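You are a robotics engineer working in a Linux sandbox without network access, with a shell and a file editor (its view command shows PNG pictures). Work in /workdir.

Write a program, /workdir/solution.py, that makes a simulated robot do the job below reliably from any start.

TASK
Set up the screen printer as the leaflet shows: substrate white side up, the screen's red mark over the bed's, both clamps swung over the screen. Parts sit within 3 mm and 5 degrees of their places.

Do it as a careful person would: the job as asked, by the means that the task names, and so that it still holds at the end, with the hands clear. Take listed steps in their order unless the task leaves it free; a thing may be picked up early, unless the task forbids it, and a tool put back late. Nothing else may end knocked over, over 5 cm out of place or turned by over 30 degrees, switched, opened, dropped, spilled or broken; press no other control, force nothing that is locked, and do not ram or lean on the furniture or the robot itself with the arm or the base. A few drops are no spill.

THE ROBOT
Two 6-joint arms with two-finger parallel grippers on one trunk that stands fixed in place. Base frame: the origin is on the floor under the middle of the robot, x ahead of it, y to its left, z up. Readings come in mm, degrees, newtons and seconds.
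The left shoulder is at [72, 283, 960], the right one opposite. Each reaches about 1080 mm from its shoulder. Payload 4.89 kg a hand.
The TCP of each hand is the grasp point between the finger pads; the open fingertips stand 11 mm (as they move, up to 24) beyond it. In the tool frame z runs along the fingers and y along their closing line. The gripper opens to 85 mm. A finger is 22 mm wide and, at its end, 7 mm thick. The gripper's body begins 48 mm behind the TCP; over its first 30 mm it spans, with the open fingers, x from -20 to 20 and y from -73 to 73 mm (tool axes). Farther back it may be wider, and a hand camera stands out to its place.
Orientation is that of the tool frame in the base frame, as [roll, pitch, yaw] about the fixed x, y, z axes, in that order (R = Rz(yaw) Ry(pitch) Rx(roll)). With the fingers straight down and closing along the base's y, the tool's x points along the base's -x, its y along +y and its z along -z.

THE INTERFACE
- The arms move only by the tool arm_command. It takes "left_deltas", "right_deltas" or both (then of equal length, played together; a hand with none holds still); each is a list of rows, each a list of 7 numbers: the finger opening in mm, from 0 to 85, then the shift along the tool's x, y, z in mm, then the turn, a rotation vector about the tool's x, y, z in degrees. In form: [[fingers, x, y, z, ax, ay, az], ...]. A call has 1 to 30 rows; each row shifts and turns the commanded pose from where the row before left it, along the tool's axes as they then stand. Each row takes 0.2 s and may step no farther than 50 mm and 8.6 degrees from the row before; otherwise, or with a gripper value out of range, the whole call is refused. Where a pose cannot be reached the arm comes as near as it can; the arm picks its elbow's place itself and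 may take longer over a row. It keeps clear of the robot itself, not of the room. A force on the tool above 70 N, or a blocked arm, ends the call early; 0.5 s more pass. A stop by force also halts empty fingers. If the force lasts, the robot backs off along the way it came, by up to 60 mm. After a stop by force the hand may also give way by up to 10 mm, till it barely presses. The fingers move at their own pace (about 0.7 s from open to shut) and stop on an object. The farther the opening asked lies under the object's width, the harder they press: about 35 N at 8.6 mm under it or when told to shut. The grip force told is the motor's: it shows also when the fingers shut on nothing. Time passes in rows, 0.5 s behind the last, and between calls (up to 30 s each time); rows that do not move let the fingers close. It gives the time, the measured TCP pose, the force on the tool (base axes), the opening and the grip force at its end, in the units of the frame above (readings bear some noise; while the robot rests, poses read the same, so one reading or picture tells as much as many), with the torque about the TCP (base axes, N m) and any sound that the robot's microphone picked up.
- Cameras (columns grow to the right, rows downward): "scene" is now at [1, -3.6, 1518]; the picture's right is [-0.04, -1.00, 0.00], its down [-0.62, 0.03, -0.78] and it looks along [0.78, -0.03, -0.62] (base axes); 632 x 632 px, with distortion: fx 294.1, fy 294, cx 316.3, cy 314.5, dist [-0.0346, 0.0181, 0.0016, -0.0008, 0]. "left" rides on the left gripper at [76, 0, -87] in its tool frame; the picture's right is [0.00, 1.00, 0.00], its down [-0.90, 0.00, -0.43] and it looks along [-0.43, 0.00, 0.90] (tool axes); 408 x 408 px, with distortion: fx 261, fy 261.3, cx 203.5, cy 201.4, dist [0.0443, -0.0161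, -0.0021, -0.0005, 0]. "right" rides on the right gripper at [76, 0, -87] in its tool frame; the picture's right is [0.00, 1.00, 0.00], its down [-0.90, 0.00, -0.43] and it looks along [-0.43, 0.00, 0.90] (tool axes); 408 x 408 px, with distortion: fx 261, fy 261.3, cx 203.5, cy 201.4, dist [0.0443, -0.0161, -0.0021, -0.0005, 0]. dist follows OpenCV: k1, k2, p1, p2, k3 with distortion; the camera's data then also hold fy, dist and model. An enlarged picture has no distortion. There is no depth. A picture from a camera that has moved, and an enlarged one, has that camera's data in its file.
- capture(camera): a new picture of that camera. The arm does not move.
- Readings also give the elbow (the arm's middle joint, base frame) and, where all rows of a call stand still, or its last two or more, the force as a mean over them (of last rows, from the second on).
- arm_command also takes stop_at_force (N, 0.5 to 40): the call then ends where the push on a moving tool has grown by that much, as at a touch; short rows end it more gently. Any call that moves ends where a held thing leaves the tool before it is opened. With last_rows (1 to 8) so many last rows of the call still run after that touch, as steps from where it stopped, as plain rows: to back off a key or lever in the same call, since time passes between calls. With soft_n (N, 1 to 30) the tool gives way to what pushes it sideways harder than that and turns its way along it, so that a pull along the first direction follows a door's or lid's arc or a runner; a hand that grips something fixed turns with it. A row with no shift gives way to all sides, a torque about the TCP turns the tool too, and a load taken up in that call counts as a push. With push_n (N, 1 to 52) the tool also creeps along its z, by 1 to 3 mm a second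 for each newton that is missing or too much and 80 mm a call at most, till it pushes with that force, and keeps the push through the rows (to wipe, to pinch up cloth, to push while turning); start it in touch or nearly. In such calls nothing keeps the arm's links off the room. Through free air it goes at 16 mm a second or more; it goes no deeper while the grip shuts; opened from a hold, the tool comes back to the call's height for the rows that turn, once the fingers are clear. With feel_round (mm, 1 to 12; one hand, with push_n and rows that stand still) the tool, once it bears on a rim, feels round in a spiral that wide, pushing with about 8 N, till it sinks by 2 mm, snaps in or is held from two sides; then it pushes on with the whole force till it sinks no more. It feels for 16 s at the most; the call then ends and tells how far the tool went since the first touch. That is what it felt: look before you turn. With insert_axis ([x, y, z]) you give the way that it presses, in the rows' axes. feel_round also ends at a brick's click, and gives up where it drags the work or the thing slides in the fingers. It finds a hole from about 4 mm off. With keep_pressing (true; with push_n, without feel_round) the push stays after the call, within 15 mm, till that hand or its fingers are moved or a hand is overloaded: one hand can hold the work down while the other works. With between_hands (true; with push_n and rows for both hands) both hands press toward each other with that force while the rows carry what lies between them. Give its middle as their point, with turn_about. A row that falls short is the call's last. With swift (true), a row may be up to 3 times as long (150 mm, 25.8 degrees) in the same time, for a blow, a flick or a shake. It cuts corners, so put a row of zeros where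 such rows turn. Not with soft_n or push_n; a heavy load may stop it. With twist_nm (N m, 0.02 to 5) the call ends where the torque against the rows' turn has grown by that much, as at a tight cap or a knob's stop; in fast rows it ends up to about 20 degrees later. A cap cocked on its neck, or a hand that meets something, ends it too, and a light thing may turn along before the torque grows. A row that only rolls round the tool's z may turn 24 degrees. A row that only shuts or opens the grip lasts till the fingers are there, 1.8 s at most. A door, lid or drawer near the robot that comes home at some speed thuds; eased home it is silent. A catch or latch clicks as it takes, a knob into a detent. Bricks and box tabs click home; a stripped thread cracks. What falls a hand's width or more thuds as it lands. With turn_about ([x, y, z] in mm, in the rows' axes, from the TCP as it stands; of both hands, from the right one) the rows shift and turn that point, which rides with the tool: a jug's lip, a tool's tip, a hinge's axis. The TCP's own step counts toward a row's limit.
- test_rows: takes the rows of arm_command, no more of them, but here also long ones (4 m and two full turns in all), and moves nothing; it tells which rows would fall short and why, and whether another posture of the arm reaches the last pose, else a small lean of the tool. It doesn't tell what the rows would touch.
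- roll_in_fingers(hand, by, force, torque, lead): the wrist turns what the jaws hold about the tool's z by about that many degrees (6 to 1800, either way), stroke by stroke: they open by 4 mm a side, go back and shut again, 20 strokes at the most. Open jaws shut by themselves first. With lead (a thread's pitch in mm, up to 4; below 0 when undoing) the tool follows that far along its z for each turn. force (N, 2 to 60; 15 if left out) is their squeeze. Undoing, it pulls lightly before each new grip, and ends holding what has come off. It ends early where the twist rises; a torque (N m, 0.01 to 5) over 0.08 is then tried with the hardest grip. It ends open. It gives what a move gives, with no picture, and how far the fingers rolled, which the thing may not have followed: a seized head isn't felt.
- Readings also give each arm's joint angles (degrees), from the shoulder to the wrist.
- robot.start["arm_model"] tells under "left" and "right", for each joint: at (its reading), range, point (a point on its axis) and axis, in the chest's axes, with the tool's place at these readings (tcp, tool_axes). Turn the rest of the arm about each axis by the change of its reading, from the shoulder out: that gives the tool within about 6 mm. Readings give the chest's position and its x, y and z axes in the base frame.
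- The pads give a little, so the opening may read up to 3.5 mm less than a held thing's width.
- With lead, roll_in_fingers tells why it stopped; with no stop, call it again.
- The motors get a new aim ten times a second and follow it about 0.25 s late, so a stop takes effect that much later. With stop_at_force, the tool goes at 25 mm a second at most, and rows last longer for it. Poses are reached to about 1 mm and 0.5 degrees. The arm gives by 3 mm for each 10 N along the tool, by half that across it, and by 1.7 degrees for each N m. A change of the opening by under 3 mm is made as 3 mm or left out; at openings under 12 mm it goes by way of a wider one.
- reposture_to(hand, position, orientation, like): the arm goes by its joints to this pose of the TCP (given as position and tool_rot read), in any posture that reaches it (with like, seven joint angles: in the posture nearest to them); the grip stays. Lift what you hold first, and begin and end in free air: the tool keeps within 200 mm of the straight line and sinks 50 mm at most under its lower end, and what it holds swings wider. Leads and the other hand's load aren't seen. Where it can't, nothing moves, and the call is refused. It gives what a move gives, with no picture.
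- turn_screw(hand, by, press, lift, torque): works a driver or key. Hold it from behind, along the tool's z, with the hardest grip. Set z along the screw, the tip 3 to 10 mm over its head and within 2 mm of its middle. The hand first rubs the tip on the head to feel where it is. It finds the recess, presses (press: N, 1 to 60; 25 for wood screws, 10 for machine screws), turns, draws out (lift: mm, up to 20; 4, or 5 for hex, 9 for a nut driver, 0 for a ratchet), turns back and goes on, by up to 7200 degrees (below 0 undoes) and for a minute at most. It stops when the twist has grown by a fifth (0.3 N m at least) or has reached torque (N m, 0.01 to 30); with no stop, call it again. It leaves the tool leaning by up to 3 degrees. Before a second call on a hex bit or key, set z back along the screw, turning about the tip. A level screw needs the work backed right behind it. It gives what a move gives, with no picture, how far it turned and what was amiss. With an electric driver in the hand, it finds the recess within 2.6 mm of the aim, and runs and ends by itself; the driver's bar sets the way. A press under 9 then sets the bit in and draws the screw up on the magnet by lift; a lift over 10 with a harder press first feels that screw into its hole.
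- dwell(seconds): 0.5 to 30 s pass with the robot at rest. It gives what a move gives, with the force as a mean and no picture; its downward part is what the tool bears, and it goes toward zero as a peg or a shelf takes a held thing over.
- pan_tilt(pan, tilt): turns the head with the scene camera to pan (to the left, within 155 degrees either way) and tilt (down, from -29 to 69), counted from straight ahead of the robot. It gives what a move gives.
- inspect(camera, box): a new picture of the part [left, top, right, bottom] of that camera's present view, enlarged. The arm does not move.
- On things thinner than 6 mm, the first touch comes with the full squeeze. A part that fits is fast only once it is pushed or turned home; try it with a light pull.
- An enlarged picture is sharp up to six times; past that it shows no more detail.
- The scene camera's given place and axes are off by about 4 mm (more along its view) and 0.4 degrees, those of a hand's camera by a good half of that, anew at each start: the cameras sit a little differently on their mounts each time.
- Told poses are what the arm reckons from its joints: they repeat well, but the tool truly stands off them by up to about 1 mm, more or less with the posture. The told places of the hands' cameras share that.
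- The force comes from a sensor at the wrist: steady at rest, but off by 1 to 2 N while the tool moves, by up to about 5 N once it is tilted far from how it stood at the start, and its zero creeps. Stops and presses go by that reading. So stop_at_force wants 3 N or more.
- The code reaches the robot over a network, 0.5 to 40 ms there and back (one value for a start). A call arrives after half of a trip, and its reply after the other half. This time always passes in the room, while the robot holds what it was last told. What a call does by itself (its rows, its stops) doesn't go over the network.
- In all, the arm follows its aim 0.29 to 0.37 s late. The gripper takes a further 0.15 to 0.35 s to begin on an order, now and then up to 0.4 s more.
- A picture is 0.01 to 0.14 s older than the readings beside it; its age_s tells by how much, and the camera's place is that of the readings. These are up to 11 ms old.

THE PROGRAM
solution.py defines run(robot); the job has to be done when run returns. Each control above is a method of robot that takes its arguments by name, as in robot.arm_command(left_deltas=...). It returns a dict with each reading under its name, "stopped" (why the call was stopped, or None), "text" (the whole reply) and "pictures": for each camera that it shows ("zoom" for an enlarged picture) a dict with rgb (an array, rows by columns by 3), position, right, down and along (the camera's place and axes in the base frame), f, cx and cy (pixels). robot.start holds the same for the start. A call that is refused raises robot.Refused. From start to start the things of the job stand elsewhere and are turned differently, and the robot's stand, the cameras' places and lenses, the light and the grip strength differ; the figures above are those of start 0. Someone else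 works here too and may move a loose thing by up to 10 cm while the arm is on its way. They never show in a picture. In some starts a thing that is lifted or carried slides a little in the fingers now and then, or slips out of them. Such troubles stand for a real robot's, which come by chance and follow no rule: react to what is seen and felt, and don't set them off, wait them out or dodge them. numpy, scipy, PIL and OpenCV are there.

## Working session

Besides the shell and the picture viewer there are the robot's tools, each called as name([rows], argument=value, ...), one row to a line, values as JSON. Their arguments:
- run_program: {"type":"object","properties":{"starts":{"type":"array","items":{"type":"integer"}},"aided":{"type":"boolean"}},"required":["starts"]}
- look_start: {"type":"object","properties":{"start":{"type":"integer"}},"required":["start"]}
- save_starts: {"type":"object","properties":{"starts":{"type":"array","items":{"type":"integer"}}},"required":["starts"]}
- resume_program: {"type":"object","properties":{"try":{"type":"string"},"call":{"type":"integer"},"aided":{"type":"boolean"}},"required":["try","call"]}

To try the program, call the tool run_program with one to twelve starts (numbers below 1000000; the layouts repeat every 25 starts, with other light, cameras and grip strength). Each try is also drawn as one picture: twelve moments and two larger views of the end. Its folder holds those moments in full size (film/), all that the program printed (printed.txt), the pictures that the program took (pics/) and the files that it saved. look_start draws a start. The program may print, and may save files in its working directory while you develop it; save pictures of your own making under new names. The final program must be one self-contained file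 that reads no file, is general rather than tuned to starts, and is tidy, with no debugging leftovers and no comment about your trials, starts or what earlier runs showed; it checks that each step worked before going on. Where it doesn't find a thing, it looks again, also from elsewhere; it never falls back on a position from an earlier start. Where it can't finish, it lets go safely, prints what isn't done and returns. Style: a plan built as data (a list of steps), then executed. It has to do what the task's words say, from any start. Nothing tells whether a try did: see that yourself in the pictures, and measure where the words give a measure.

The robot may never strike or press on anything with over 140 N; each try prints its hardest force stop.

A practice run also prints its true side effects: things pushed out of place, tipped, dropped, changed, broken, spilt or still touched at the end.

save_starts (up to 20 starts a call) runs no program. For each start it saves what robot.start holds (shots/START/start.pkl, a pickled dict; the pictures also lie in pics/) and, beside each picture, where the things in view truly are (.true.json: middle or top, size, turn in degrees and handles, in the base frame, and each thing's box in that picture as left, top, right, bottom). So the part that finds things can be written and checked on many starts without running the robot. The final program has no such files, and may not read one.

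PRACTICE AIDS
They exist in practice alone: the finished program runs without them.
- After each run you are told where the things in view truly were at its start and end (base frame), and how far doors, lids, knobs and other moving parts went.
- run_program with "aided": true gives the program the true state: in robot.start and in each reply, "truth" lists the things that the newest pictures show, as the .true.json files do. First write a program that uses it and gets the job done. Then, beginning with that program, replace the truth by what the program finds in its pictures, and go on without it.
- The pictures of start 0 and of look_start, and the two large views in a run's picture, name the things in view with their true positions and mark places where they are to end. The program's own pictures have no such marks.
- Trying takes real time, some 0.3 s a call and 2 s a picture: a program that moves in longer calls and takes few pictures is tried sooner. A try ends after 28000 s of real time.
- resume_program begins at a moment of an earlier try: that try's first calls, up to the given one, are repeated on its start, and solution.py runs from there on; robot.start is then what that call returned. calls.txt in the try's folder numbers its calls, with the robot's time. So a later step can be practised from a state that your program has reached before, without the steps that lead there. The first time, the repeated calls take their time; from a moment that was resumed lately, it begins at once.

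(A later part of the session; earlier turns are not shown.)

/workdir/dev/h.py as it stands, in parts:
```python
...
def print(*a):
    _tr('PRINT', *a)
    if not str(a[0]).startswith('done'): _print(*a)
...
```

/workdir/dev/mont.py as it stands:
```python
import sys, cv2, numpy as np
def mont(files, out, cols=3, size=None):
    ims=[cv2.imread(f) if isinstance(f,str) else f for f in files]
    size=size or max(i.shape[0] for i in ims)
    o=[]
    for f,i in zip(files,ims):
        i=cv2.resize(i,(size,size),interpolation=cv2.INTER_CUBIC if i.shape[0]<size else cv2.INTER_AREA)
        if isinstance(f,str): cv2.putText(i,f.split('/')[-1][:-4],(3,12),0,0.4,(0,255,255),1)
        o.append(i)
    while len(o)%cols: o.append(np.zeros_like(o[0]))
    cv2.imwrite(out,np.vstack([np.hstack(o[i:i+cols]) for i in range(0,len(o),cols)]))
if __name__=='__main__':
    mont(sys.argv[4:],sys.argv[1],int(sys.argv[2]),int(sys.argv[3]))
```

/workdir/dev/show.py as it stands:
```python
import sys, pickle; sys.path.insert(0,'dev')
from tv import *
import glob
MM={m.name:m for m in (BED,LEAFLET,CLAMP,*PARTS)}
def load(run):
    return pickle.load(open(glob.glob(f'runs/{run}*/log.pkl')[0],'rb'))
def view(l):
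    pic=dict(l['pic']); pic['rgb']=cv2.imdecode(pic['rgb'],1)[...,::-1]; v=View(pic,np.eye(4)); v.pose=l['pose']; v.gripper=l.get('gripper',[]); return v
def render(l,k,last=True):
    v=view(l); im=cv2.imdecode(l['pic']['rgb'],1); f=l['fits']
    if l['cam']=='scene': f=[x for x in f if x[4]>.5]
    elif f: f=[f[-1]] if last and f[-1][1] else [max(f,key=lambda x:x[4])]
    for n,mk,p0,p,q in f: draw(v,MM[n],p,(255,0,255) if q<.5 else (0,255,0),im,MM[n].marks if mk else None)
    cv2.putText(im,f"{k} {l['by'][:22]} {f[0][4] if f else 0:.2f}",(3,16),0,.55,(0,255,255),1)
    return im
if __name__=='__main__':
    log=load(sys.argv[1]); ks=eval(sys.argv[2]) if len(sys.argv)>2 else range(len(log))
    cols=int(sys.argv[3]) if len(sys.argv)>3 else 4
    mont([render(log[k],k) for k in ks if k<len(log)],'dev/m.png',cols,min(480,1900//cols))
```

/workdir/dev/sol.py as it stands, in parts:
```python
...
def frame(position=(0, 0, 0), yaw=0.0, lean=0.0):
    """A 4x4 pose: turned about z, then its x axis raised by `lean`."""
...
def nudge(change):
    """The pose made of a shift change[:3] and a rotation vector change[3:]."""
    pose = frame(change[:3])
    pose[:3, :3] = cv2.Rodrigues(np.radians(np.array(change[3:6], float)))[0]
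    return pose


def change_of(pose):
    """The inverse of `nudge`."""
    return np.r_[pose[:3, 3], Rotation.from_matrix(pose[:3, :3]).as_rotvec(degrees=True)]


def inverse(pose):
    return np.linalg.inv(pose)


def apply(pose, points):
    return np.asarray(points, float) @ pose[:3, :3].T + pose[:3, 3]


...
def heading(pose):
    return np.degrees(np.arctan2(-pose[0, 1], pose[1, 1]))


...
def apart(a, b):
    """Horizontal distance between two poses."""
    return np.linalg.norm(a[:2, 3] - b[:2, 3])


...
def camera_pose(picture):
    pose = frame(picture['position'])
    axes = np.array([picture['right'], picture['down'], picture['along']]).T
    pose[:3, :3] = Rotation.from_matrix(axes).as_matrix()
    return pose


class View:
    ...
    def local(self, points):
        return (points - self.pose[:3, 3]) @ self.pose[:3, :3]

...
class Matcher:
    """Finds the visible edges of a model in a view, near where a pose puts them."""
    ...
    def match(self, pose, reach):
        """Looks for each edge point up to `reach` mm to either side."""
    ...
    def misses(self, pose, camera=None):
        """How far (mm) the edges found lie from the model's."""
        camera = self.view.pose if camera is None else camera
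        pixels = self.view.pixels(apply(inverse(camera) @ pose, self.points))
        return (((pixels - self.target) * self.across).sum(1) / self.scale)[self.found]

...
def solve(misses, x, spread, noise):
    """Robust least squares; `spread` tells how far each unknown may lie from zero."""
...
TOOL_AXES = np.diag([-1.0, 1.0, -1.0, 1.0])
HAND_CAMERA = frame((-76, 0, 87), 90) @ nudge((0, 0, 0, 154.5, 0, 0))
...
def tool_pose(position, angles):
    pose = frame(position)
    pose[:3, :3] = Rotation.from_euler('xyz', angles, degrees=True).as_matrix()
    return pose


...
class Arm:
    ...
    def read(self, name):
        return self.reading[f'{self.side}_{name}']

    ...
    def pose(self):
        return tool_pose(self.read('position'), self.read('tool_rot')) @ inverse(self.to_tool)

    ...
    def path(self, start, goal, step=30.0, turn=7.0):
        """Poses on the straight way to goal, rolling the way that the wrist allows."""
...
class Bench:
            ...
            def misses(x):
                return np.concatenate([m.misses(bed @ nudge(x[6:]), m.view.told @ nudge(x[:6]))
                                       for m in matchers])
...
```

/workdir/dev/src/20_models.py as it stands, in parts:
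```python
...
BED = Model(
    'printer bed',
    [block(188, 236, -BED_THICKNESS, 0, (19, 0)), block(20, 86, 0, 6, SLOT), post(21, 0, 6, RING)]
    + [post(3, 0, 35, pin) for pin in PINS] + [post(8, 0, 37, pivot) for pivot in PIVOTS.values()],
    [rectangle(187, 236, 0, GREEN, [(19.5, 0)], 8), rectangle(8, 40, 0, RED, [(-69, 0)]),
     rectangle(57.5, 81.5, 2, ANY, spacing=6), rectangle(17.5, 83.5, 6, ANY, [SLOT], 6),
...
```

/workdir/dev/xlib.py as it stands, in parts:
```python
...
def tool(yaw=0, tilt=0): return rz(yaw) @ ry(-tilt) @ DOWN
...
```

View /workdir/dev/m.png

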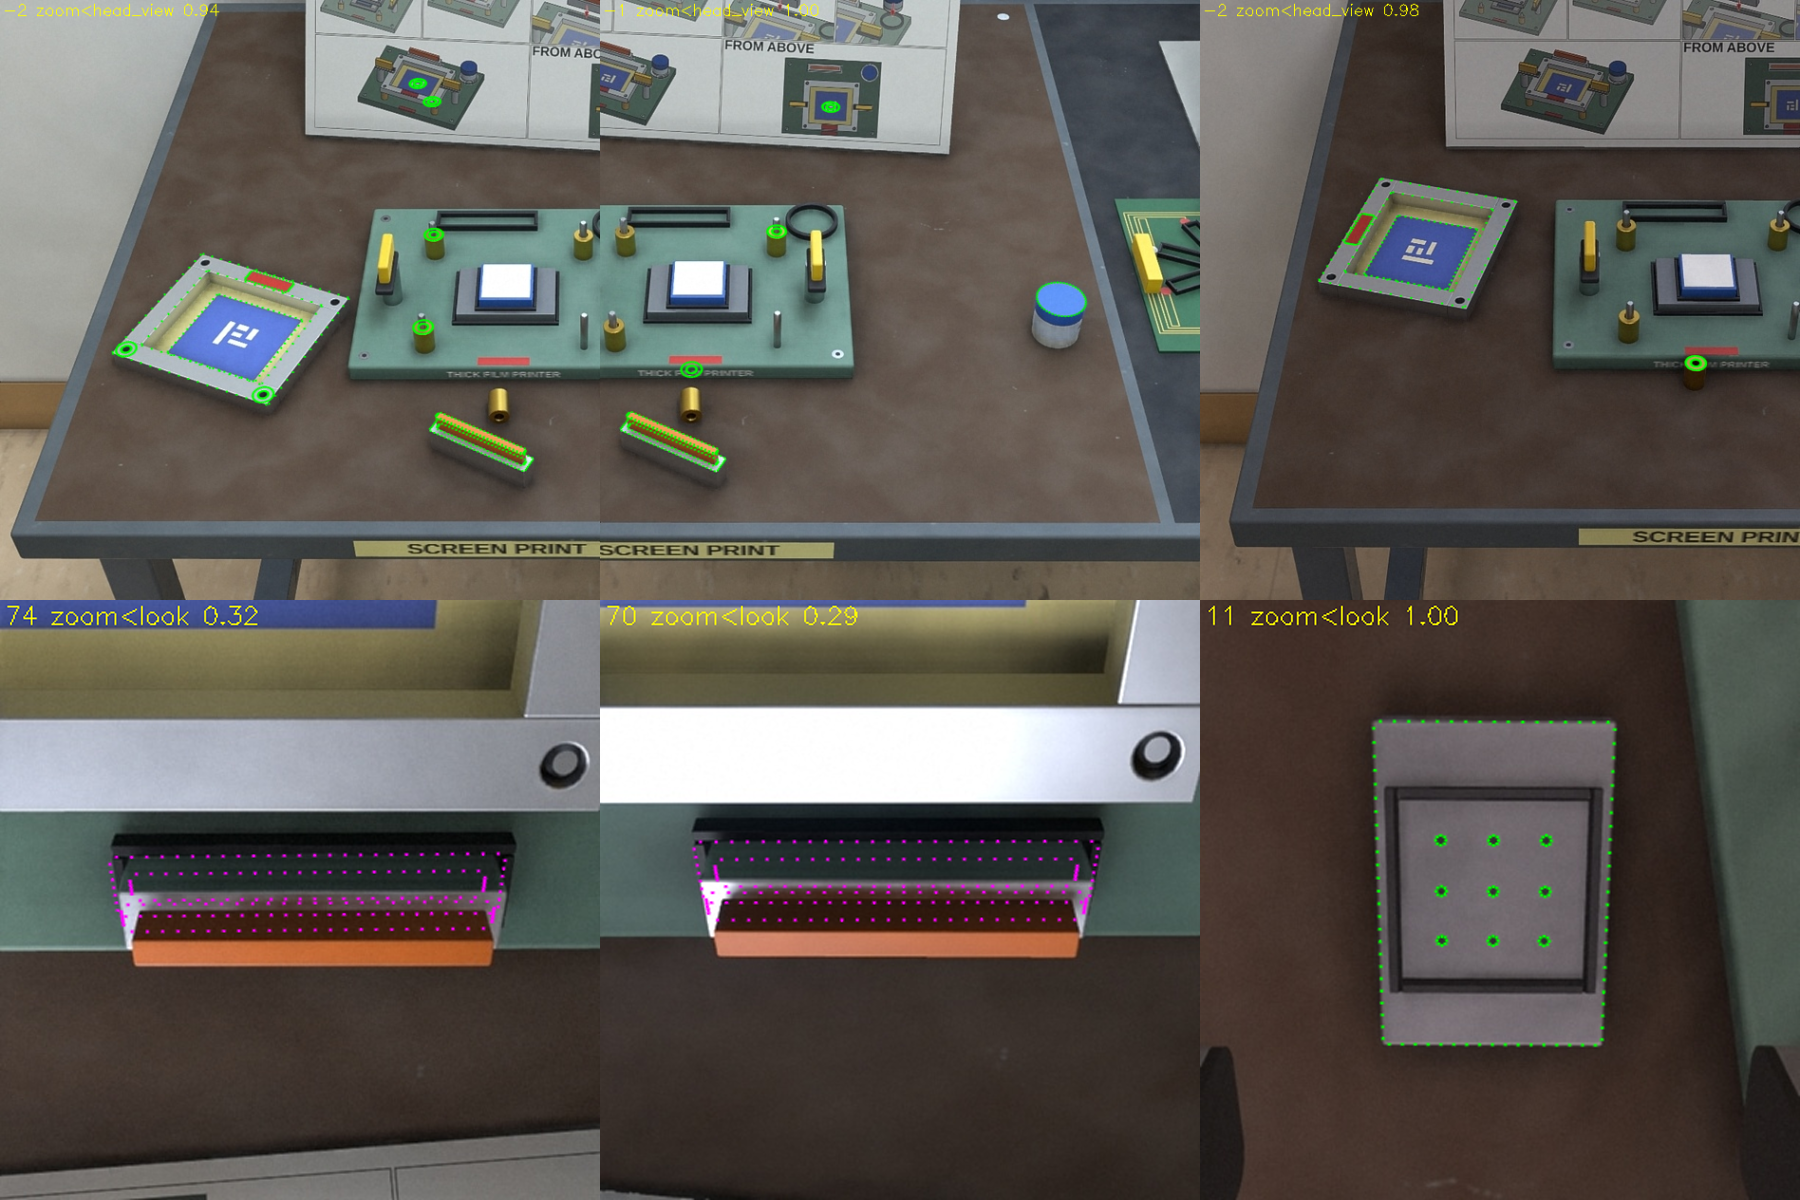

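```bash
cd /workdir
cat > dev/stat.py <<'E'
import sys,re,glob,numpy as np
np.set_printoptions(precision=1,suppress=True,linewidth=200)
for f in sorted(glob.glob(f'runs/{sys.argv[1]}*/trace.txt')):
    out=[];cur=None
    for l in open(f):
        if ' TAKE ' in l:
            cur=dict(n=l.split('TAKE ')[1].split(' w ')[0],held=[],fr=0,q=[],cost=re.search(r'cost (\S+)',l).group(1)); out.append(cur)
        elif cur is None: continue
        elif ' held [' in l: cur['held'].append(np.array(l.split('[')[2].split(']')[0].split(),float))
        elif 'feel_round' in l: cur['fr']+=1
        elif '    fit ' in l: cur['q'].append(float(re.search(r' q (\S+)',l).group(1)))
    s=''
    for c in out:
        d=(c['held'][-1]-c['held'][0]) if len(c['held'])>1 else np.zeros(6)
        s+=f" {c['n'].split()[-2][:4]}"+('*'*c['fr'])+(f"(q{min(c['q']):.2f})" if c['q'] and min(c['q'])<.65 else '')+(str(d) if abs(d).max()>1 else '')
    print(f.split('/')[1],s)
E
python dev/stat.py 013; python - <<'E'
import pickle
s=pickle.load(open('shots/0/start.pkl','rb'))
print(s['arm_model']['left']['range'], s['arm_model']['left']['at'])
E
```

```text
013_start0  nest subs[-1.5 -1.1  0.1  0.2  0.1 -0. ] spac spac(q0.00) spac*(q0.58) spac spac(q0.60) scre[ 1.1 -0.1 -0.3 -0.1 -0.1 -0. ] clam clam(q0.63) sque(q0.32)
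013_start1  nest nest subs**(q0.63)[-0.5  0.3 -0.2 -0.6  1.3 -0.3] spac* spac(q0.55) spac spac scre(q0.10) scre clam clam sque(q0.55) pot[-0.6  0.8 -0.1 -0.  -1.7  0.1]
013_start10  nest subs spac(q0.58) spac(q0.60) spac
013_start11  nest(q0.50)[ 1.8 -1.2 -0.5  0.1 -0.6  0.3] subs spac spac(q0.57) spac spac scre clam clam sque(q0.29)
013_start2  nest[ 2.  -1.3 -0.2 -0.2  0.  -0. ] subs spac spac(q0.58) spac(q0.58) spac(q0.53) scre clam clam sque pot
013_start6  nest[ 0.5 -1.5  0.1 -0.7  0.5 -0.2] subs spac spac spac spac scre clam clam sque pot
013_start7  nest subs[ 0.7 -0.2 -0.2  0.1  1.2 -0.1] spac(q0.00) spac(q0.50) spac(q0.50)
013_start8  nest subs spac spac(q0.62) spac spac*(q0.55)
013_start9  nest*[ 0.9  1.7  0.2  0.  -0.2 -0.2] subs[-1.1 -1.  -0.4 -0.1  0.3  0.1] spac spac(q0.00) spac(q0.62) spac(q0.63) spac scre clam clam sque[ 1.3  0.6  0.1  0.1 -0.1 -0. ] pot
[[-170.0, 170.0], [-95.0, 112.0], [0.0, 0.0], [2.0, 164.0], [-66.0, 273.0], [-170.0, 170.0], [-175.0, 175.0]] [-5.23, 19.25, 0.0, 84.59, 103.88, 89.97, -5.19]
```

```bash
cd /workdir && grep -A32 "TAKE vacuum" runs/013_start11/trace.txt | cut -c1-200 | grep -v "pic "; python - <<'E'
import sys; sys.path.insert(0,'dev')
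from show import *
ims=[]
for run,ks in (('013_start11',[12,13,14]),('013_start2',[12,13,14])):
    log=load(run)
    for k in ks: ims.append(render(log[k],k))
mont(ims,'dev/m.png',3,520)
E
```

```text
[83s 40c] TAKE vacuum nest right w 54 cost 3.3 from [ 778.32 -303.61  763.57    0.      0.    -60.62] to [835.78 -49.04 779.86   0.1    0.03  90.2 ]
[110s 40c]    cmd 34 r 14  [777.8, -306.2, 868.0] [-179.7, 0.2, 119.3] F [-0.1, -0.1, -0.3] op 68.0 0.1  
[110s 40c]     fit vacuum nest q 1.00 [ 777.96 -305.29  739.65   -0.05   -0.04  119.48] moved [ 0.07 -0.01  0.25 -0.05 -0.04 -0.04]
[112s 40c]    cmd 36 r 4  [777.6, -306.4, 785.2] [179.8, 0.5, 119.3] F [0.7, 0.2, 0.2] op 68.0 0.2  
[112s 40c]     fit vacuum nest q 1.00 [ 778.12 -305.06  739.92   -0.11   -0.06  119.5 ] moved [ 0.15 -0.03  0.27 -0.11 -0.06  0.01]
[113s 40c]    cmd 38 r 2  [777.5, -305.3, 779.1] [179.6, 0.0, 119.3] F [-0.4, 0.2, 0.1] op 68.0 0.1  
[115s 40c]    cmd 39 r 6 {'stop_at_force': 5.0} [777.9, -305.1, 766.1] [180.0, -0.2, 119.3] F [0.0, 0.2, -0.2] op 68.0 0.1  
[116s 40c]    cmd 40 r 3 {'stop_at_force': 5.0} [776.6, -306.3, 764.1] [180.0, -0.2, 119.3] F [-0.2, 0.0, 0.0] op 68.0 0.0  
[118s 40c]    cmd 41 r 2  [776.6, -306.3, 764.3] [180.0, -0.2, 119.3] F [-0.3, -0.5, 0.1] op 54.1 34.3  
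[118s 40c]     fit vacuum nest q 1.00 [ 777.87 -305.03  739.9    -0.2    -0.22  119.53] moved [ 0.15  0.21 -0.01 -0.1  -0.17  0.04]
[118s 40c]   held [-0.39  0.56 -0.23  0.2   0.02  0.24]
[120s 40c]    cmd 43 r 9  [776.7, -306.9, 868.9] [180.0, -0.2, 119.3] F [0.6, -0.3, -2.1] op 54.1 34.6  
[126s 40c]    cmd 44 r 23  [837.6, -48.5, 885.1] [-180.0, 0.2, -90.2] F [0.7, 0.0, -1.0] op 54.1 34.9  
[128s 40c]    cmd 45 r 8  [837.6, -48.5, 794.3] [-180.0, 0.2, -90.3] F [0.4, 0.1, -0.8] op 54.1 34.8  
[128s 41c]     fit vacuum nest q 0.50 [837.05 -46.74 769.46  -0.31   0.74 -89.77] moved [-2.07  1.17 -0.45 -0.11  0.56  0.29]
[128s 41c]   held [ 1.45 -0.65 -0.68  0.31 -0.54  0.53]
[129s 41c]    cmd 47 r 3 {'stop_at_force': 8.0} [836.5, -50.6, 789.5] [180.0, -0.9, -90.2] F [0.5, -0.5, -0.6] op 54.1 34.8  
[130s 41c]    cmd 48 r 2 {'stop_at_force': 8.0} [836.6, -50.7, 787.2] [180.0, -0.4, -90.2] F [0.5, -0.6, -0.9] op 54.1 34.8  
[131s 41c]    cmd 49 r 2 {'stop_at_force': 8.0} [836.6, -50.7, 785.7] [180.0, -0.4, -90.2] F [0.7, -0.2, -1.0] op 54.1 35.1  
[131s 41c]   settled [ 0.4  -0.22  0.15  0.18  0.21  0.13]
[133s 41c]    cmd 50 r 6 {'stop_at_force': 5.0} [835.9, -50.4, 782.1] [-179.9, -0.1, -90.1] F [-0.7, 0.2, -0.9] op 54.1 34.5 stopped in row 6 (right hand): TOUCH 
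[133s 41c] SEATED vacuum nest
[134s 41c]    cmd 51 r 2  [836.1, -50.4, 782.3] [-179.9, -0.1, -90.0] F [0.2, -0.3, 0.1] op 68.3 0.1  
[136s 41c]    cmd 52 r 6  [836.2, -50.1, 807.3] [-179.9, -0.1, -90.0] F [0.2, 0.1, -0.1] op 68.3 0.0  
[138s 41c]    cmd 53 r 4  [836.2, -50.2, 887.7] [-179.9, -0.1, -90.0] F [0.4, -0.3, -0.4] op 68.3 0.1  
[138s 41c]     fit vacuum nest q 1.00 [835.44 -49.41 756.22  -0.    -0.1  -90.  ] moved [ 0.17 -0.02  0.53 -0.   -0.1   0.  ]
[138s 41c] PRINT done: nest in the bed's frame
[142s 41c]    cmd 55 r 18  [399.1, -520.1, 1079.7] [179.9, 0.1, 179.9] F [-0.3, 0.5, 0.1] op 68.3 0.1  
```

View /workdir/dev/m.png

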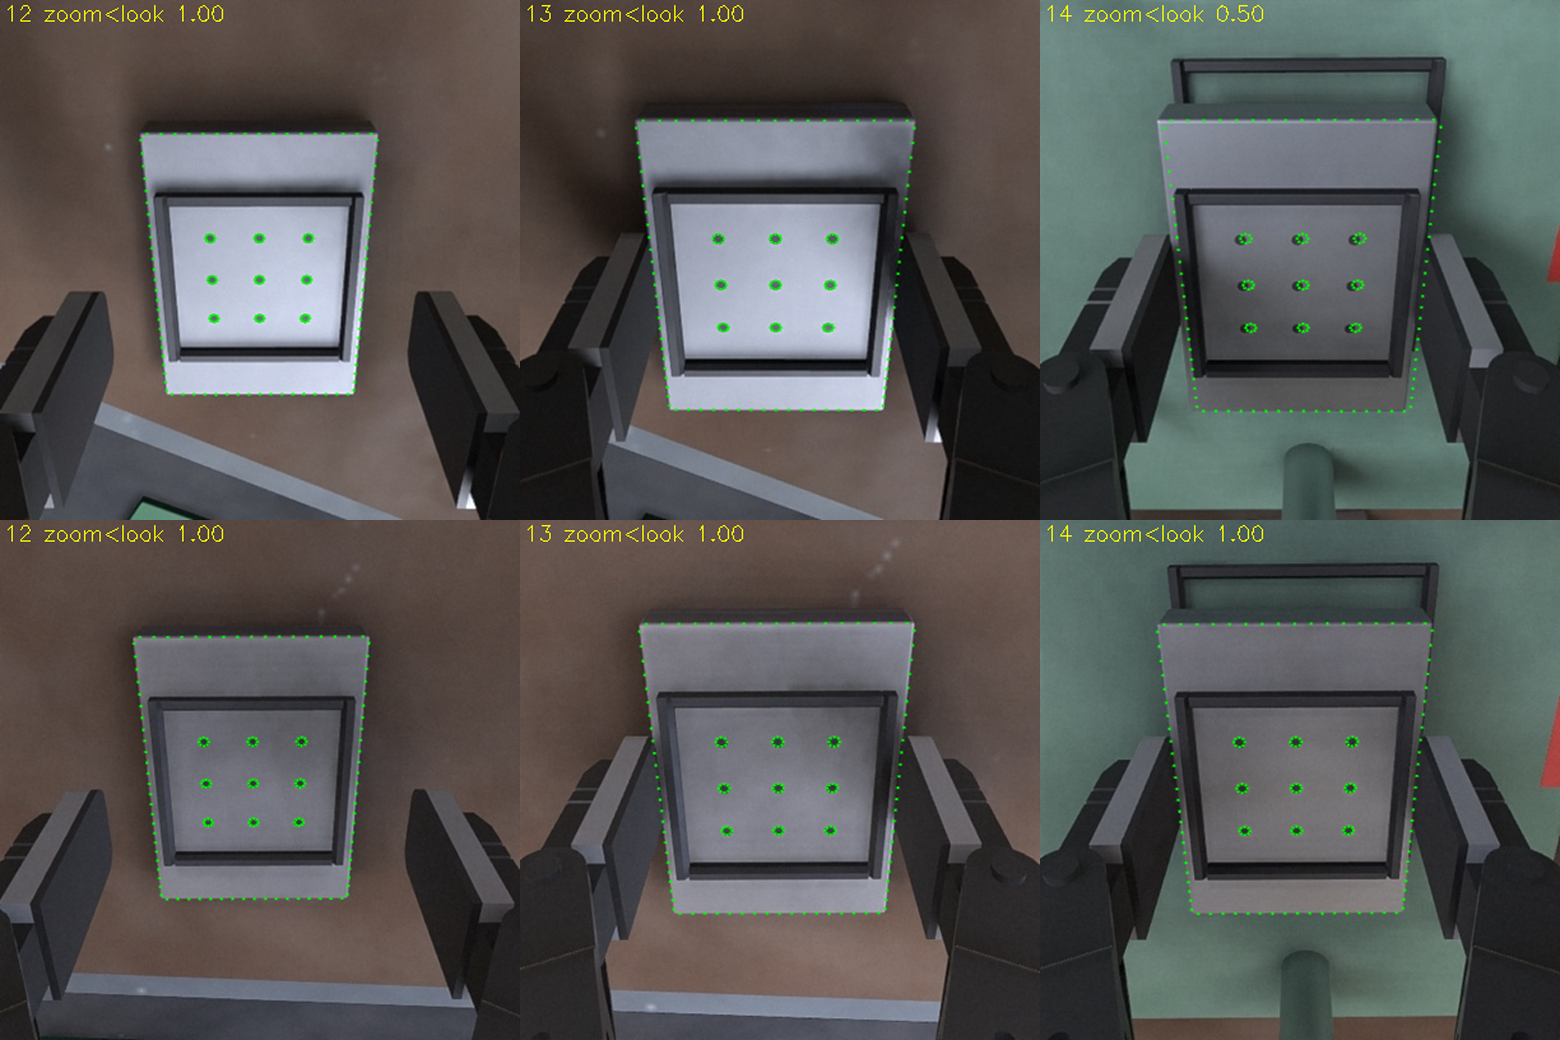

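```bash
cd /workdir && python - <<'E'
import sys; sys.path.insert(0,'dev')
from show import *
np.set_printoptions(precision=2,suppress=True,linewidth=200)
for run in ('013_start11','013_start2'):
    log=load(run)
    for k,l in enumerate(log[:34]):
        if l['cam']=='right' and l.get('gripper'):
            H=l['gripper'][0][0]; C=camera_pose(l['pic'])
            rel=inverse(H)@C
            d=C[:3,3]-(H@HAND_CAMERA)[:3,3]
            print(k,l['cam'],'yaw %4.0f'%heading(H),H[:3,3],'rel',change_of(rel@inverse(HAND_CAMERA))[3:],rel[:3,3],'base d',d)
E
```

```text
5 right yaw   25 [830.5 -55.7 879. ] rel [-0.02 -0.01  0.02] [-74.14   0.67  87.4 ] base d [1.4 1.4 0.4]
6 right yaw  115 [830.7 -53.4 879.4] rel [-0.05  0.06 -0.01] [-74.56  -1.12  87.73] base d [0.4  1.77 0.73]
7 right yaw  -64 [830.5 -53.1 879.1] rel [ 0.02 -0.01 -0.  ] [-76.74   1.28  87.73] base d [0.83 1.22 0.73]
11 right yaw  -61 [ 778.74 -305.67  867.99] rel [-0.    0.01 -0.  ] [-76.22   0.23  87.37] base d [0.1  0.31 0.37]
12 right yaw  -61 [ 778.54 -305.87  785.2 ] rel [-0.02  0.04  0.01] [-76.25   0.13  87.47] base d [-0.02  0.28  0.46]
13 right yaw  -61 [ 777.54 -305.77  764.3 ] rel [ 0.    0.01 -0.02] [-76.39   0.45  87.53] base d [0.2  0.56 0.54]
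14 right yaw   90 [836.52 -48.49 794.3 ] rel [-0.01  0.05 -0.02] [-74.29  -1.87  87.46] base d [1.88 1.7  0.47]
15 right yaw   90 [835.12 -50.2  887.7 ] rel [-0.03  0.04 -0.07] [-74.05  -1.84  87.37] base d [1.83 1.95 0.37]
18 right yaw    9 [ 936.93 -270.33  870.1 ] rel [-0.03 -0.04 -0.05] [-74.44   0.19  87.52] base d [1.43 0.42 0.72]
19 right yaw    9 [ 941.14 -271.33  785.59] rel [-0.03  0.05 -0.02] [-74.87  -0.16  87.43] base d [1.06 0.01 0.59]
20 right yaw    9 [ 939.94 -271.83  767.69] rel [ 0.01 -0.03 -0.01] [-74.61   0.49  87.34] base d [1.23 0.69 0.54]
21 right yaw    0 [835.09 -49.52 808.79] rel [-0.02 -0.02 -0.05] [-74.8    0.11  87.52] base d [1.11 0.13 0.68]
22 right yaw   -0 [834.6  -48.92 898.79] rel [-0.02 -0.01 -0.06] [-74.83   0.46  87.42] base d [1.1  0.46 0.58]
32 right yaw   45 [737.73 196.36 876.5 ] rel [-0.01 -0.02 -0.05] [-74.32  -0.77  87.32] base d [1.63 0.56 0.74]
33 right yaw   45 [739.03 200.26 800.  ] rel [-0.02  0.04  0.01] [-74.17  -0.71  87.16] base d [1.72 0.72 0.64]
5 right yaw   30 [780.4  -5.1 890.2] rel [-0.03  0.01  0.  ] [-74.47   0.46  87.37] base d [1.09 1.16 0.37]
6 right yaw  120 [780.3  -5.5 891.5] rel [-0.01  0.02 -0.09] [-75.28  -1.05  87.77] base d [0.55 1.15 0.77]
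7 right yaw  -60 [780.4  -5.6 891.8] rel [-0.02 -0.05 -0.05] [-76.31   1.13  87.47] base d [0.83 0.83 0.47]
11 right yaw  -87 [ 872.12 -241.56  867.9 ] rel [ 0.1   0.03 -0.  ] [-76.58   0.14  87.27] base d [0.1  0.59 0.27]
12 right yaw  -86 [ 872.22 -240.56  784.5 ] rel [ 0.07  0.02 -0.09] [-76.58   0.33  87.57] base d [0.29 0.6  0.56]
13 right yaw  -87 [ 871.72 -239.86  765.  ] rel [-0.03 -0.   -0.06] [-76.57   0.03  87.6 ] base d [-0.01  0.57  0.6 ]
14 right yaw   90 [786.08   1.3  794.4 ] rel [-0.01  0.01 -0.08] [-74.65  -1.41  87.47] base d [1.42 1.34 0.47]
15 right yaw   90 [783.88  -1.2  886.5 ] rel [-0.03 -0.02 -0.05] [-75.1   -1.61  87.34] base d [1.62 0.89 0.33]
18 right yaw   33 [633.71 -57.49 870.7 ] rel [-0.01 -0.   -0.05] [-74.35  -0.1   87.47] base d [1.43 0.82 0.47]
19 right yaw   33 [632.71 -57.89 783.6 ] rel [-0.01  0.03 -0.06] [-74.45  -0.81  87.5 ] base d [1.74 0.17 0.5 ]
20 right yaw   33 [632.81 -59.19 766.7 ] rel [ 0.02  0.   -0.09] [-74.42  -0.23  87.5 ] base d [1.44 0.67 0.5 ]
21 right yaw    0 [786.     0.62 807.9 ] rel [ 0.01 -0.01 -0.03] [-74.98   0.04  87.33] base d [1.03 0.04 0.31]
22 right yaw    0 [785.8    0.62 896.2 ] rel [-0.07 -0.02 -0.02] [-74.92   0.18  86.96] base d [ 1.08  0.19 -0.05]
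32 right yaw   45 [707.99 231.21 879.7 ] rel [ 0.02  0.04 -0.02] [-74.35  -0.57  87.08] base d [1.51 0.72 0.51]
33 right yaw   45 [710.59 234.21 799.2 ] rel [-0.04 -0.02  0.  ] [-74.28  -0.75  87.06] base d [1.69 0.63 0.5 ]
```

```bash
cd /workdir && cat > dev/dcam.py <<'E'
import sys,re; sys.path.insert(0,'dev')
from show import *
np.set_printoptions(precision=2,suppress=True,linewidth=200)
for run in sorted(glob.glob('runs/013_*')):
    name=run.split('/')[1]; log=pickle.load(open(run+'/log.pkl','rb')); last={}; tool={}
    for l in open(run+'/trace.txt'):
        m=re.search(r'cmd \d+ ([lr]) \d+ (?:\{.*?\})? \[(.*?)\] \[(.*?)\]',l)
        if m: last[m.group(1)]=tool_pose(eval(m.group(2)),eval(m.group(3)))
        m=re.search(r' pic (\d+) call \d+ (left|right)',l)
        if m: tool[int(m.group(1))]=last[m.group(2)[0]]
    for side in ('left','right'):
        A=[];b=[];rot=[]
        for k,T in tool.items():
            if log[k]['cam']!=side: continue
            C=camera_pose(log[k]['pic']); R=(C@inverse(TOOL_AXES@HAND_CAMERA))[:3,:3]
            A.append(np.c_[R,np.eye(3)]); b.append(C[:3,3]-T[:3,3]-R@(76,0,-87)); rot.append(change_of(C@inverse(T@TOOL_AXES@HAND_CAMERA))[3:])
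        A=np.vstack(A); b=np.concatenate(b); x=np.linalg.solve(A.T@A+np.diag([0,0,1,0,0,0])*5,A.T@b); r=(b-A@x).reshape(-1,3)
        print(name,side[0],len(r),'m',x[:3],'d',x[3:],'rms',r.std(0),'rot',np.mean(rot,0),np.std(rot,0))
E
python dev/dcam.py
```

```text
013_start0 l 19 m [-0.37  0.06 -0.01] d [-0.33 -0.5  -1.26] rms [0.17 0.17 0.13] rot [-0.02  0.02  0.01] [0.03 0.03 0.03]
013_start0 r 37 m [-0.23 -0.    0.01] d [-1.38  0.67  0.54] rms [0.15 0.15 0.16] rot [-0.04  0.01 -0.  ] [0.03 0.02 0.03]
013_start1 l 6 m [-0.21 -0.    0.02] d [ 0.05  0.43 -0.78] rms [0.14 0.22 0.1 ] rot [0.01 0.04 0.05] [0.03 0.05 0.02]
013_start1 r 59 m [-0.29  0.04 -0.02] d [ 1.01 -0.35  0.36] rms [0.16 0.15 0.17] rot [0.02 0.05 0.05] [0.04 0.03 0.04]
013_start10 l 4 m [-0.33  0.13  0.  ] d [ 0.39  0.02 -0.67] rms [0.11 0.11 0.07] rot [0.02 0.06 0.01] [0.02 0.01 0.04]
013_start10 r 29 m [-0.26 -0.01  0.03] d [-0.12 -0.96  0.37] rms [0.13 0.17 0.18] rot [ 0.04  0.04 -0.01] [0.03 0.03 0.02]
013_start11 l 19 m [-0.37 -0.01  0.03] d [-0.43  0.29 -1.19] rms [0.14 0.12 0.16] rot [ 0.02 -0.   -0.03] [0.03 0.03 0.03]
013_start11 r 35 m [-0.33 -0.04 -0.03] d [0.79 1.37 0.51] rms [0.15 0.17 0.15] rot [ 0.   -0.01 -0.02] [0.03 0.03 0.03]
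013_start2 l 32 m [-0.25 -0.01  0.04] d [-0.31  0.19 -0.96] rms [0.12 0.16 0.19] rot [ 0.    0.   -0.03] [0.03 0.03 0.03]
013_start2 r 27 m [-0.26 -0.06  0.02] d [0.88 0.96 0.47] rms [0.17 0.16 0.16] rot [-0.   -0.   -0.04] [0.03 0.03 0.03]
013_start6 l 50 m [-0.3  -0.11 -0.05] d [-0.21  0.23 -0.94] rms [0.17 0.15 0.17] rot [ 0.01 -0.07 -0.05] [0.03 0.03 0.03]
013_start6 r 9 m [-0.36 -0.14 -0.  ] d [0.64 0.99 0.52] rms [0.12 0.11 0.16] rot [-0.   -0.08 -0.04] [0.03 0.03 0.02]
013_start7 l 15 m [-0.42  0.16 -0.  ] d [ 0.34  0.19 -1.01] rms [0.14 0.18 0.18] rot [ 0.03 -0.01  0.03] [0.03 0.03 0.02]
013_start7 r 9 m [-0.25  0.08  0.  ] d [ 0.39 -1.17  0.48] rms [0.11 0.11 0.1 ] rot [ 0.02 -0.04  0.07] [0.02 0.02 0.03]
013_start8 l 22 m [-0.31 -0.07 -0.  ] d [ 0.33 -0.18 -1.19] rms [0.15 0.16 0.13] rot [-0.01  0.05 -0.04] [0.02 0.03 0.03]
013_start8 r 14 m [-0.39 -0.09  0.  ] d [-0.79 -1.22  0.49] rms [0.12 0.13 0.18] rot [-0.01  0.05 -0.04] [0.03 0.02 0.03]
013_start9 l 19 m [ 0.12 -0.1  -0.  ] d [-0.09 -0.19 -1.16] rms [0.1  0.15 0.17] rot [0.07 0.01 0.  ] [0.05 0.03 0.03]
013_start9 r 42 m [-0.29  0.04  0.01] d [-1.19  0.04  0.43] rms [0.14 0.16 0.18] rot [0.07 0.01 0.02] [0.03 0.03 0.03]
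```

```bash
cd /workdir
cat dev/tv.py | head -50; cat dev/plan0.py; python - <<'E'
import sys,re,json; sys.path.insert(0,'dev')
from show import *
np.set_printoptions(precision=2,suppress=True,linewidth=200)
print(open(glob.glob('shots/0/pics/*scene*.true.json')[0]).read()[:600])
E
```

```text
import sys, glob, pickle, time; sys.path.insert(0,'dev')
from sol import *
from mont import mont
np.set_printoptions(precision=1,suppress=True,linewidth=200)
M={'vacuum nest':NEST,'blank substrate':SUBSTRATE,'spacer':SPACER,'printing screen':SCREEN,'squeegee':SQUEEGEE,'paste pot':POT}
def tp(t): return frame((*t['centre'][:2],740),t['yaw']+(90 if 'screen' in t['name'] else 0))
def draw(v,model,pose,col=(255,0,255),im=None,edges=None):
    if im is None: im=v.rgb[...,::-1].clip(0,255).astype('u1').copy()
    for e in edges or model.edges:
        for u in v.project(apply(pose,e.points)): cv2.circle(im,tuple(np.round(u.clip(-2000,2000)*8).astype(int)),4,col,-1,cv2.LINE_AA,3)
    return im
if __name__=='__main__':
  ims=[]
  for f in sorted(sum([glob.glob(a+'/log.pkl') for a in sys.argv[1:]],[])):
    log=pickle.load(open(f,'rb')); B=log[-1]['B']; seen=log[-1]['seen']
    v=View(log[0]['pic'],np.eye(4)); t0=time.time()
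    r=detect(v,BED,(830,0,756),(200,250),3,yaws=np.arange(-20,21,4.))
    print(f,'bed',[(p[:3,3]-B,round(heading(p),1),round(q,2)) for p,q in r[:2]],round(time.time()-t0,1))
    off=r[0][0][:3,3]-B
    for l,dy in zip(log[1:3],(165,-165)):
        v=View(l['pic'],np.eye(4)); im=None; s=''
        for n,m in M.items():
            t0=time.time(); r=detect(v,m,(B[0]+10,B[1]+dy,740),(260,190),10 if m is SPACER else 4); dt=time.time()-t0
            T=[t for t in seen if t['name']==n]
            tq=[]
            for t in T:
                if abs(t['centre'][1]-B[1]-dy)<165:
                    tq.append(max([round(q,2) for p,q in r if np.linalg.norm(p[:2,3]-off[:2]-t['centre'][:2])<7 and (not m.symmetry or abs(wrap(heading(p)-heading(tp(t)),m.symmetry))<6)],default=-1))
            fq=[(q,p) for p,q in r if all(np.linalg.norm(p[:2,3]-off[:2]-t['centre'][:2])>=7 for t in T)]
            s+=f" | {n.split()[-1][:4]} {' '.join(map(str,tq))} F{fq[0][0] if fq else 0:.2f} {dt:.1f}s"
            for p,q in r:
                if q>.5: im=draw(v,m,p,(0,255,0) if not any(p is pp for _,pp in fq) else (0,0,255),im)
        print('  ',s); ims.append(im if im is not None else v.rgb.astype('u1'))
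  mont(ims[:12],'dev/m.png',4,480)
import sys, glob, json, pickle, time; sys.path.insert(0,'dev')
from tv import *
def load(k):
    class R: start=pickle.load(open(f'shots/{k}/start.pkl','rb'))
    seen={}
    for f in glob.glob(f'shots/{k}/pics/*.true.json'):
        for t in json.load(open(f))['things']: seen[(t['name'],tuple(t['centre']))]=t
    seen=list(seen.values()); b=Bench(R)
    piv=[t for t in seen if 'clamp' in t['name']][0]; B=np.array(piv['pivot'],float); B[1]+=-92 if 'left' in piv['name'] else 92; B[2]=756
    b.bed=frame(B); b.clamps={s:Thing(CLAMP,b.bed@frame((*p,0))) for s,p in PIVOTS.items()}; b.fixed=[Thing(BED,b.bed),*b.clamps.values()]
    lf=[t for t in seen if 'printer leaflet' in t['name']]
    b.fixed.append(Thing(LEAFLET,frame((*lf[0]['centre'][:2],740),lf[0]['yaw']+90)@frame((-88,0,0)) if lf else frame(B+(200,0,-16))))
    b.loose=[Thing(M[t['name']],tp(t)) for t in seen if t['name'] in M]
    return b
def d(c):
    if c is None: return 'NONE'
    H=c.goal@c.grasp; return f"{c.arm.side[0]} w{c.hold.width} y{heading(H):.0f} l{np.degrees(np.arcsin(H[2,0])):.0f} c{c.cost:.0f}"
if __name__=='__main__':
  for k in range(12):
    b=load(k); s=f'{k} {b.bed[:2,3]} '; t0=time.time()
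    for m,g in [(NEST,frame(yaw=90)),(SUBSTRATE,frame((0,0,10)))]+[(SPACER,frame((*p,0))) for p in PINS]+[(SCREEN,frame((0,0,22))),('left',90),('right',-90),(SQUEEGEE,frame((*SLOT,0),90)),(POT,frame((*RING,0)))]:
        if isinstance(m,str):
            c=b.clamps[m]; cs=plan_carry(b,c,c.pose@frame(yaw=g),c.pose@frame(yaw=g/2)); c.pose=c.pose@frame(yaw=g); s+=' | C '+d(cs); continue
        T=[t for t in b.loose if t.model is m]
        if not T: s+=' | -'; b.fixed.append(Thing(m,b.bed@g)); continue
        cs=[c for c in (plan_carry(b,t,b.bed@g) for t in T) if c]; c=min(cs,key=lambda c:c.cost) if cs else None
        t=c.thing if c else T[0]; b.loose.remove(t); s+=f' | {m.name.split()[-1][:3]} '+d(c)+('' if c else str(t.pose[:2,3])+str(round(heading(t.pose)))); t.pose=b.bed@g; b.fixed.append(t)
    print(s,round(time.time()-t0))
{"time_s": 0.0, "things": [{"name": "vacuum nest", "centre": [725.0, -325.0, 746.0], "size": [78.0, 54.0, 13.0], "yaw": -125.0, "tilt": 0, "foot_top_z": [740.0, 753.0], "box": [384, 345, 410, 364]}, {"name": "blank substrate", "centre": [733.0, -184.0, 745.0], "size": [42.0, 42.0, 11.0], "yaw": -20.0, "tilt": 0, "foot_top_z": [740.0, 751.0], "box": [350, 348, 364, 360]}, {"name": "spacer", "centre": [1022.0, 264.0, 751.0], "size": [16.0, 15.0, 22.0], "yaw": -161.0, "tilt": 0, "foot_top_z": [740.0, 762.0], "box": [241, 306, 246, 312]}, {"name": "spacer", "centre": [701.0, -29.0, 751.0], "size":
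```

```bash
cd /workdir && cat > dev/hs.py <<'E'
import sys,re,json; sys.path.insert(0,'dev')
from show import *
import plan0
np.set_printoptions(precision=2,suppress=True,linewidth=200)
for k in (0,1,2,6,7,8,9,10,11):
    log=load(f'013_start{k}/'[:-1]+'/../013_start%d'%k) if 0 else pickle.load(open(f'runs/013_start{k}/log.pkl','rb'))
    b=plan0.load(k); hs=[l for l in log if l['cam']=='scene']
    beds=[frame(x[:3],x[5]) for x in (np.array(re.search(r'bed \[(.*)\]',l).group(1).split(),float) for l in open(f'runs/013_start{k}/trace.txt') if ' CAL ' in l)]
    bed=beds[0]@nudge(change_of(inverse(beds[0])@beds[1])/2)
    v0=view(hs[0]); told=camera_pose(hs[0]['pic']); used=hs[1]['pose']; out=f'{k} used shift {(inverse(told)@used)[:3,3]}'
    def err(cam):
        es=[]
        for l in hs[1:3]:
            v=view(l); 
            for n,mk,p0,p,q in l['fits']:
                for t in b.loose:
                    if q>.7 and n==t.model.name and apart(p,t.pose)<10:
                        top=apply(p,(0,0,t.model.height)); ray=cam[:3,:3]@v.local(top); P=cam[:3,3]+ray*(bed[2,3]-16+t.model.height-cam[2,3])/ray[2]
                        es.append(P[:2]-t.pose[:2,3]-(bed[:2,3]-b.bed[:2,3]))
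        es=np.linalg.norm(es,axis=1); return f' rms {np.sqrt((es**2).mean()):.1f} max {es.max():.1f}'
    out+=err(used)
    for spread in ((0,0,0,1,1,1),(3,3,0,.5,.5,.5),(3,3,4,.4,.4,.4)):
        v0.pose=told; seen=inverse(used@inverse(told))@bed
        m=Matcher(v0,BED,BED.edges,seen); m.match(seen,1.5); x=np.zeros(6)
        for noise in (5,2,.5,.5): x=solve(lambda y:m.misses(bed,told@nudge(y)),x,spread,noise)
        out+=f' | {x[:3]}'+err(told@nudge(x))
    print(out)
E
python dev/hs.py
```

```text
0 used shift [-3.87  3.94  8.22] rms 3.0 max 7.4 | [0. 0. 0.] rms 1.7 max 4.8 | [-0.12  1.38  0.  ] rms 1.9 max 5.3 | [-0.08  1.9   3.99] rms 2.3 max 5.9
1 used shift [6.33 2.45 8.45] rms 2.1 max 3.7 | [0. 0. 0.] rms 1.5 max 3.2 | [1.82 0.64 0.  ] rms 1.6 max 3.3 | [2.08 1.46 5.34] rms 1.8 max 3.9
2 used shift [-7.62  3.29 11.26] rms 2.6 max 3.8 | [0. 0. 0.] rms 1.4 max 2.6 | [-0.04  1.64  0.  ] rms 1.5 max 2.6 | [-0.74  1.88  4.65] rms 1.7 max 2.6
6 used shift [ 8.26 -3.02  3.33] rms 2.2 max 3.5 | [0. 0. 0.] rms 2.2 max 3.2 | [0.16 0.58 0.  ] rms 2.0 max 3.0 | [0.71 0.37 1.23] rms 2.1 max 3.3
7 used shift [-3.38  1.35 10.66] rms 2.2 max 3.7 | [0. 0. 0.] rms 0.8 max 1.2 | [ 0.04 -0.13  0.  ] rms 1.2 max 1.9 | [0.19 1.12 5.48] rms 1.5 max 2.8
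8 used shift [ 0.68 -4.82 14.22] rms 4.1 max 5.5 | [0. 0. 0.] rms 4.5 max 8.1 | [-0.08 -2.13  0.  ] rms 2.7 max 4.5 | [-0.29 -0.95  9.69] rms 2.9 max 3.9
9 used shift [-1.68  0.57 11.21] rms 2.8 max 4.1 | [0. 0. 0.] rms 1.0 max 1.8 | [-0.04 -0.43  0.  ] rms 1.1 max 1.9 | [-0.38 -0.62  8.36] rms 2.6 max 3.9
10 used shift [ 8.66  4.49 -2.87] rms 1.9 max 3.6 | [0. 0. 0.] rms 1.9 max 3.2 | [0.69 0.02 0.  ] rms 1.6 max 2.2 | [0.75 0.5  1.79] rms 1.6 max 2.2
11 used shift [ 1.46 -5.68  2.53] rms 2.5 max 3.6 | [0. 0. 0.] rms 2.0 max 3.0 | [0.23 0.76 0.  ] rms 1.9 max 2.7 | [0.1  0.68 1.28] rms 2.0 max 2.7
```

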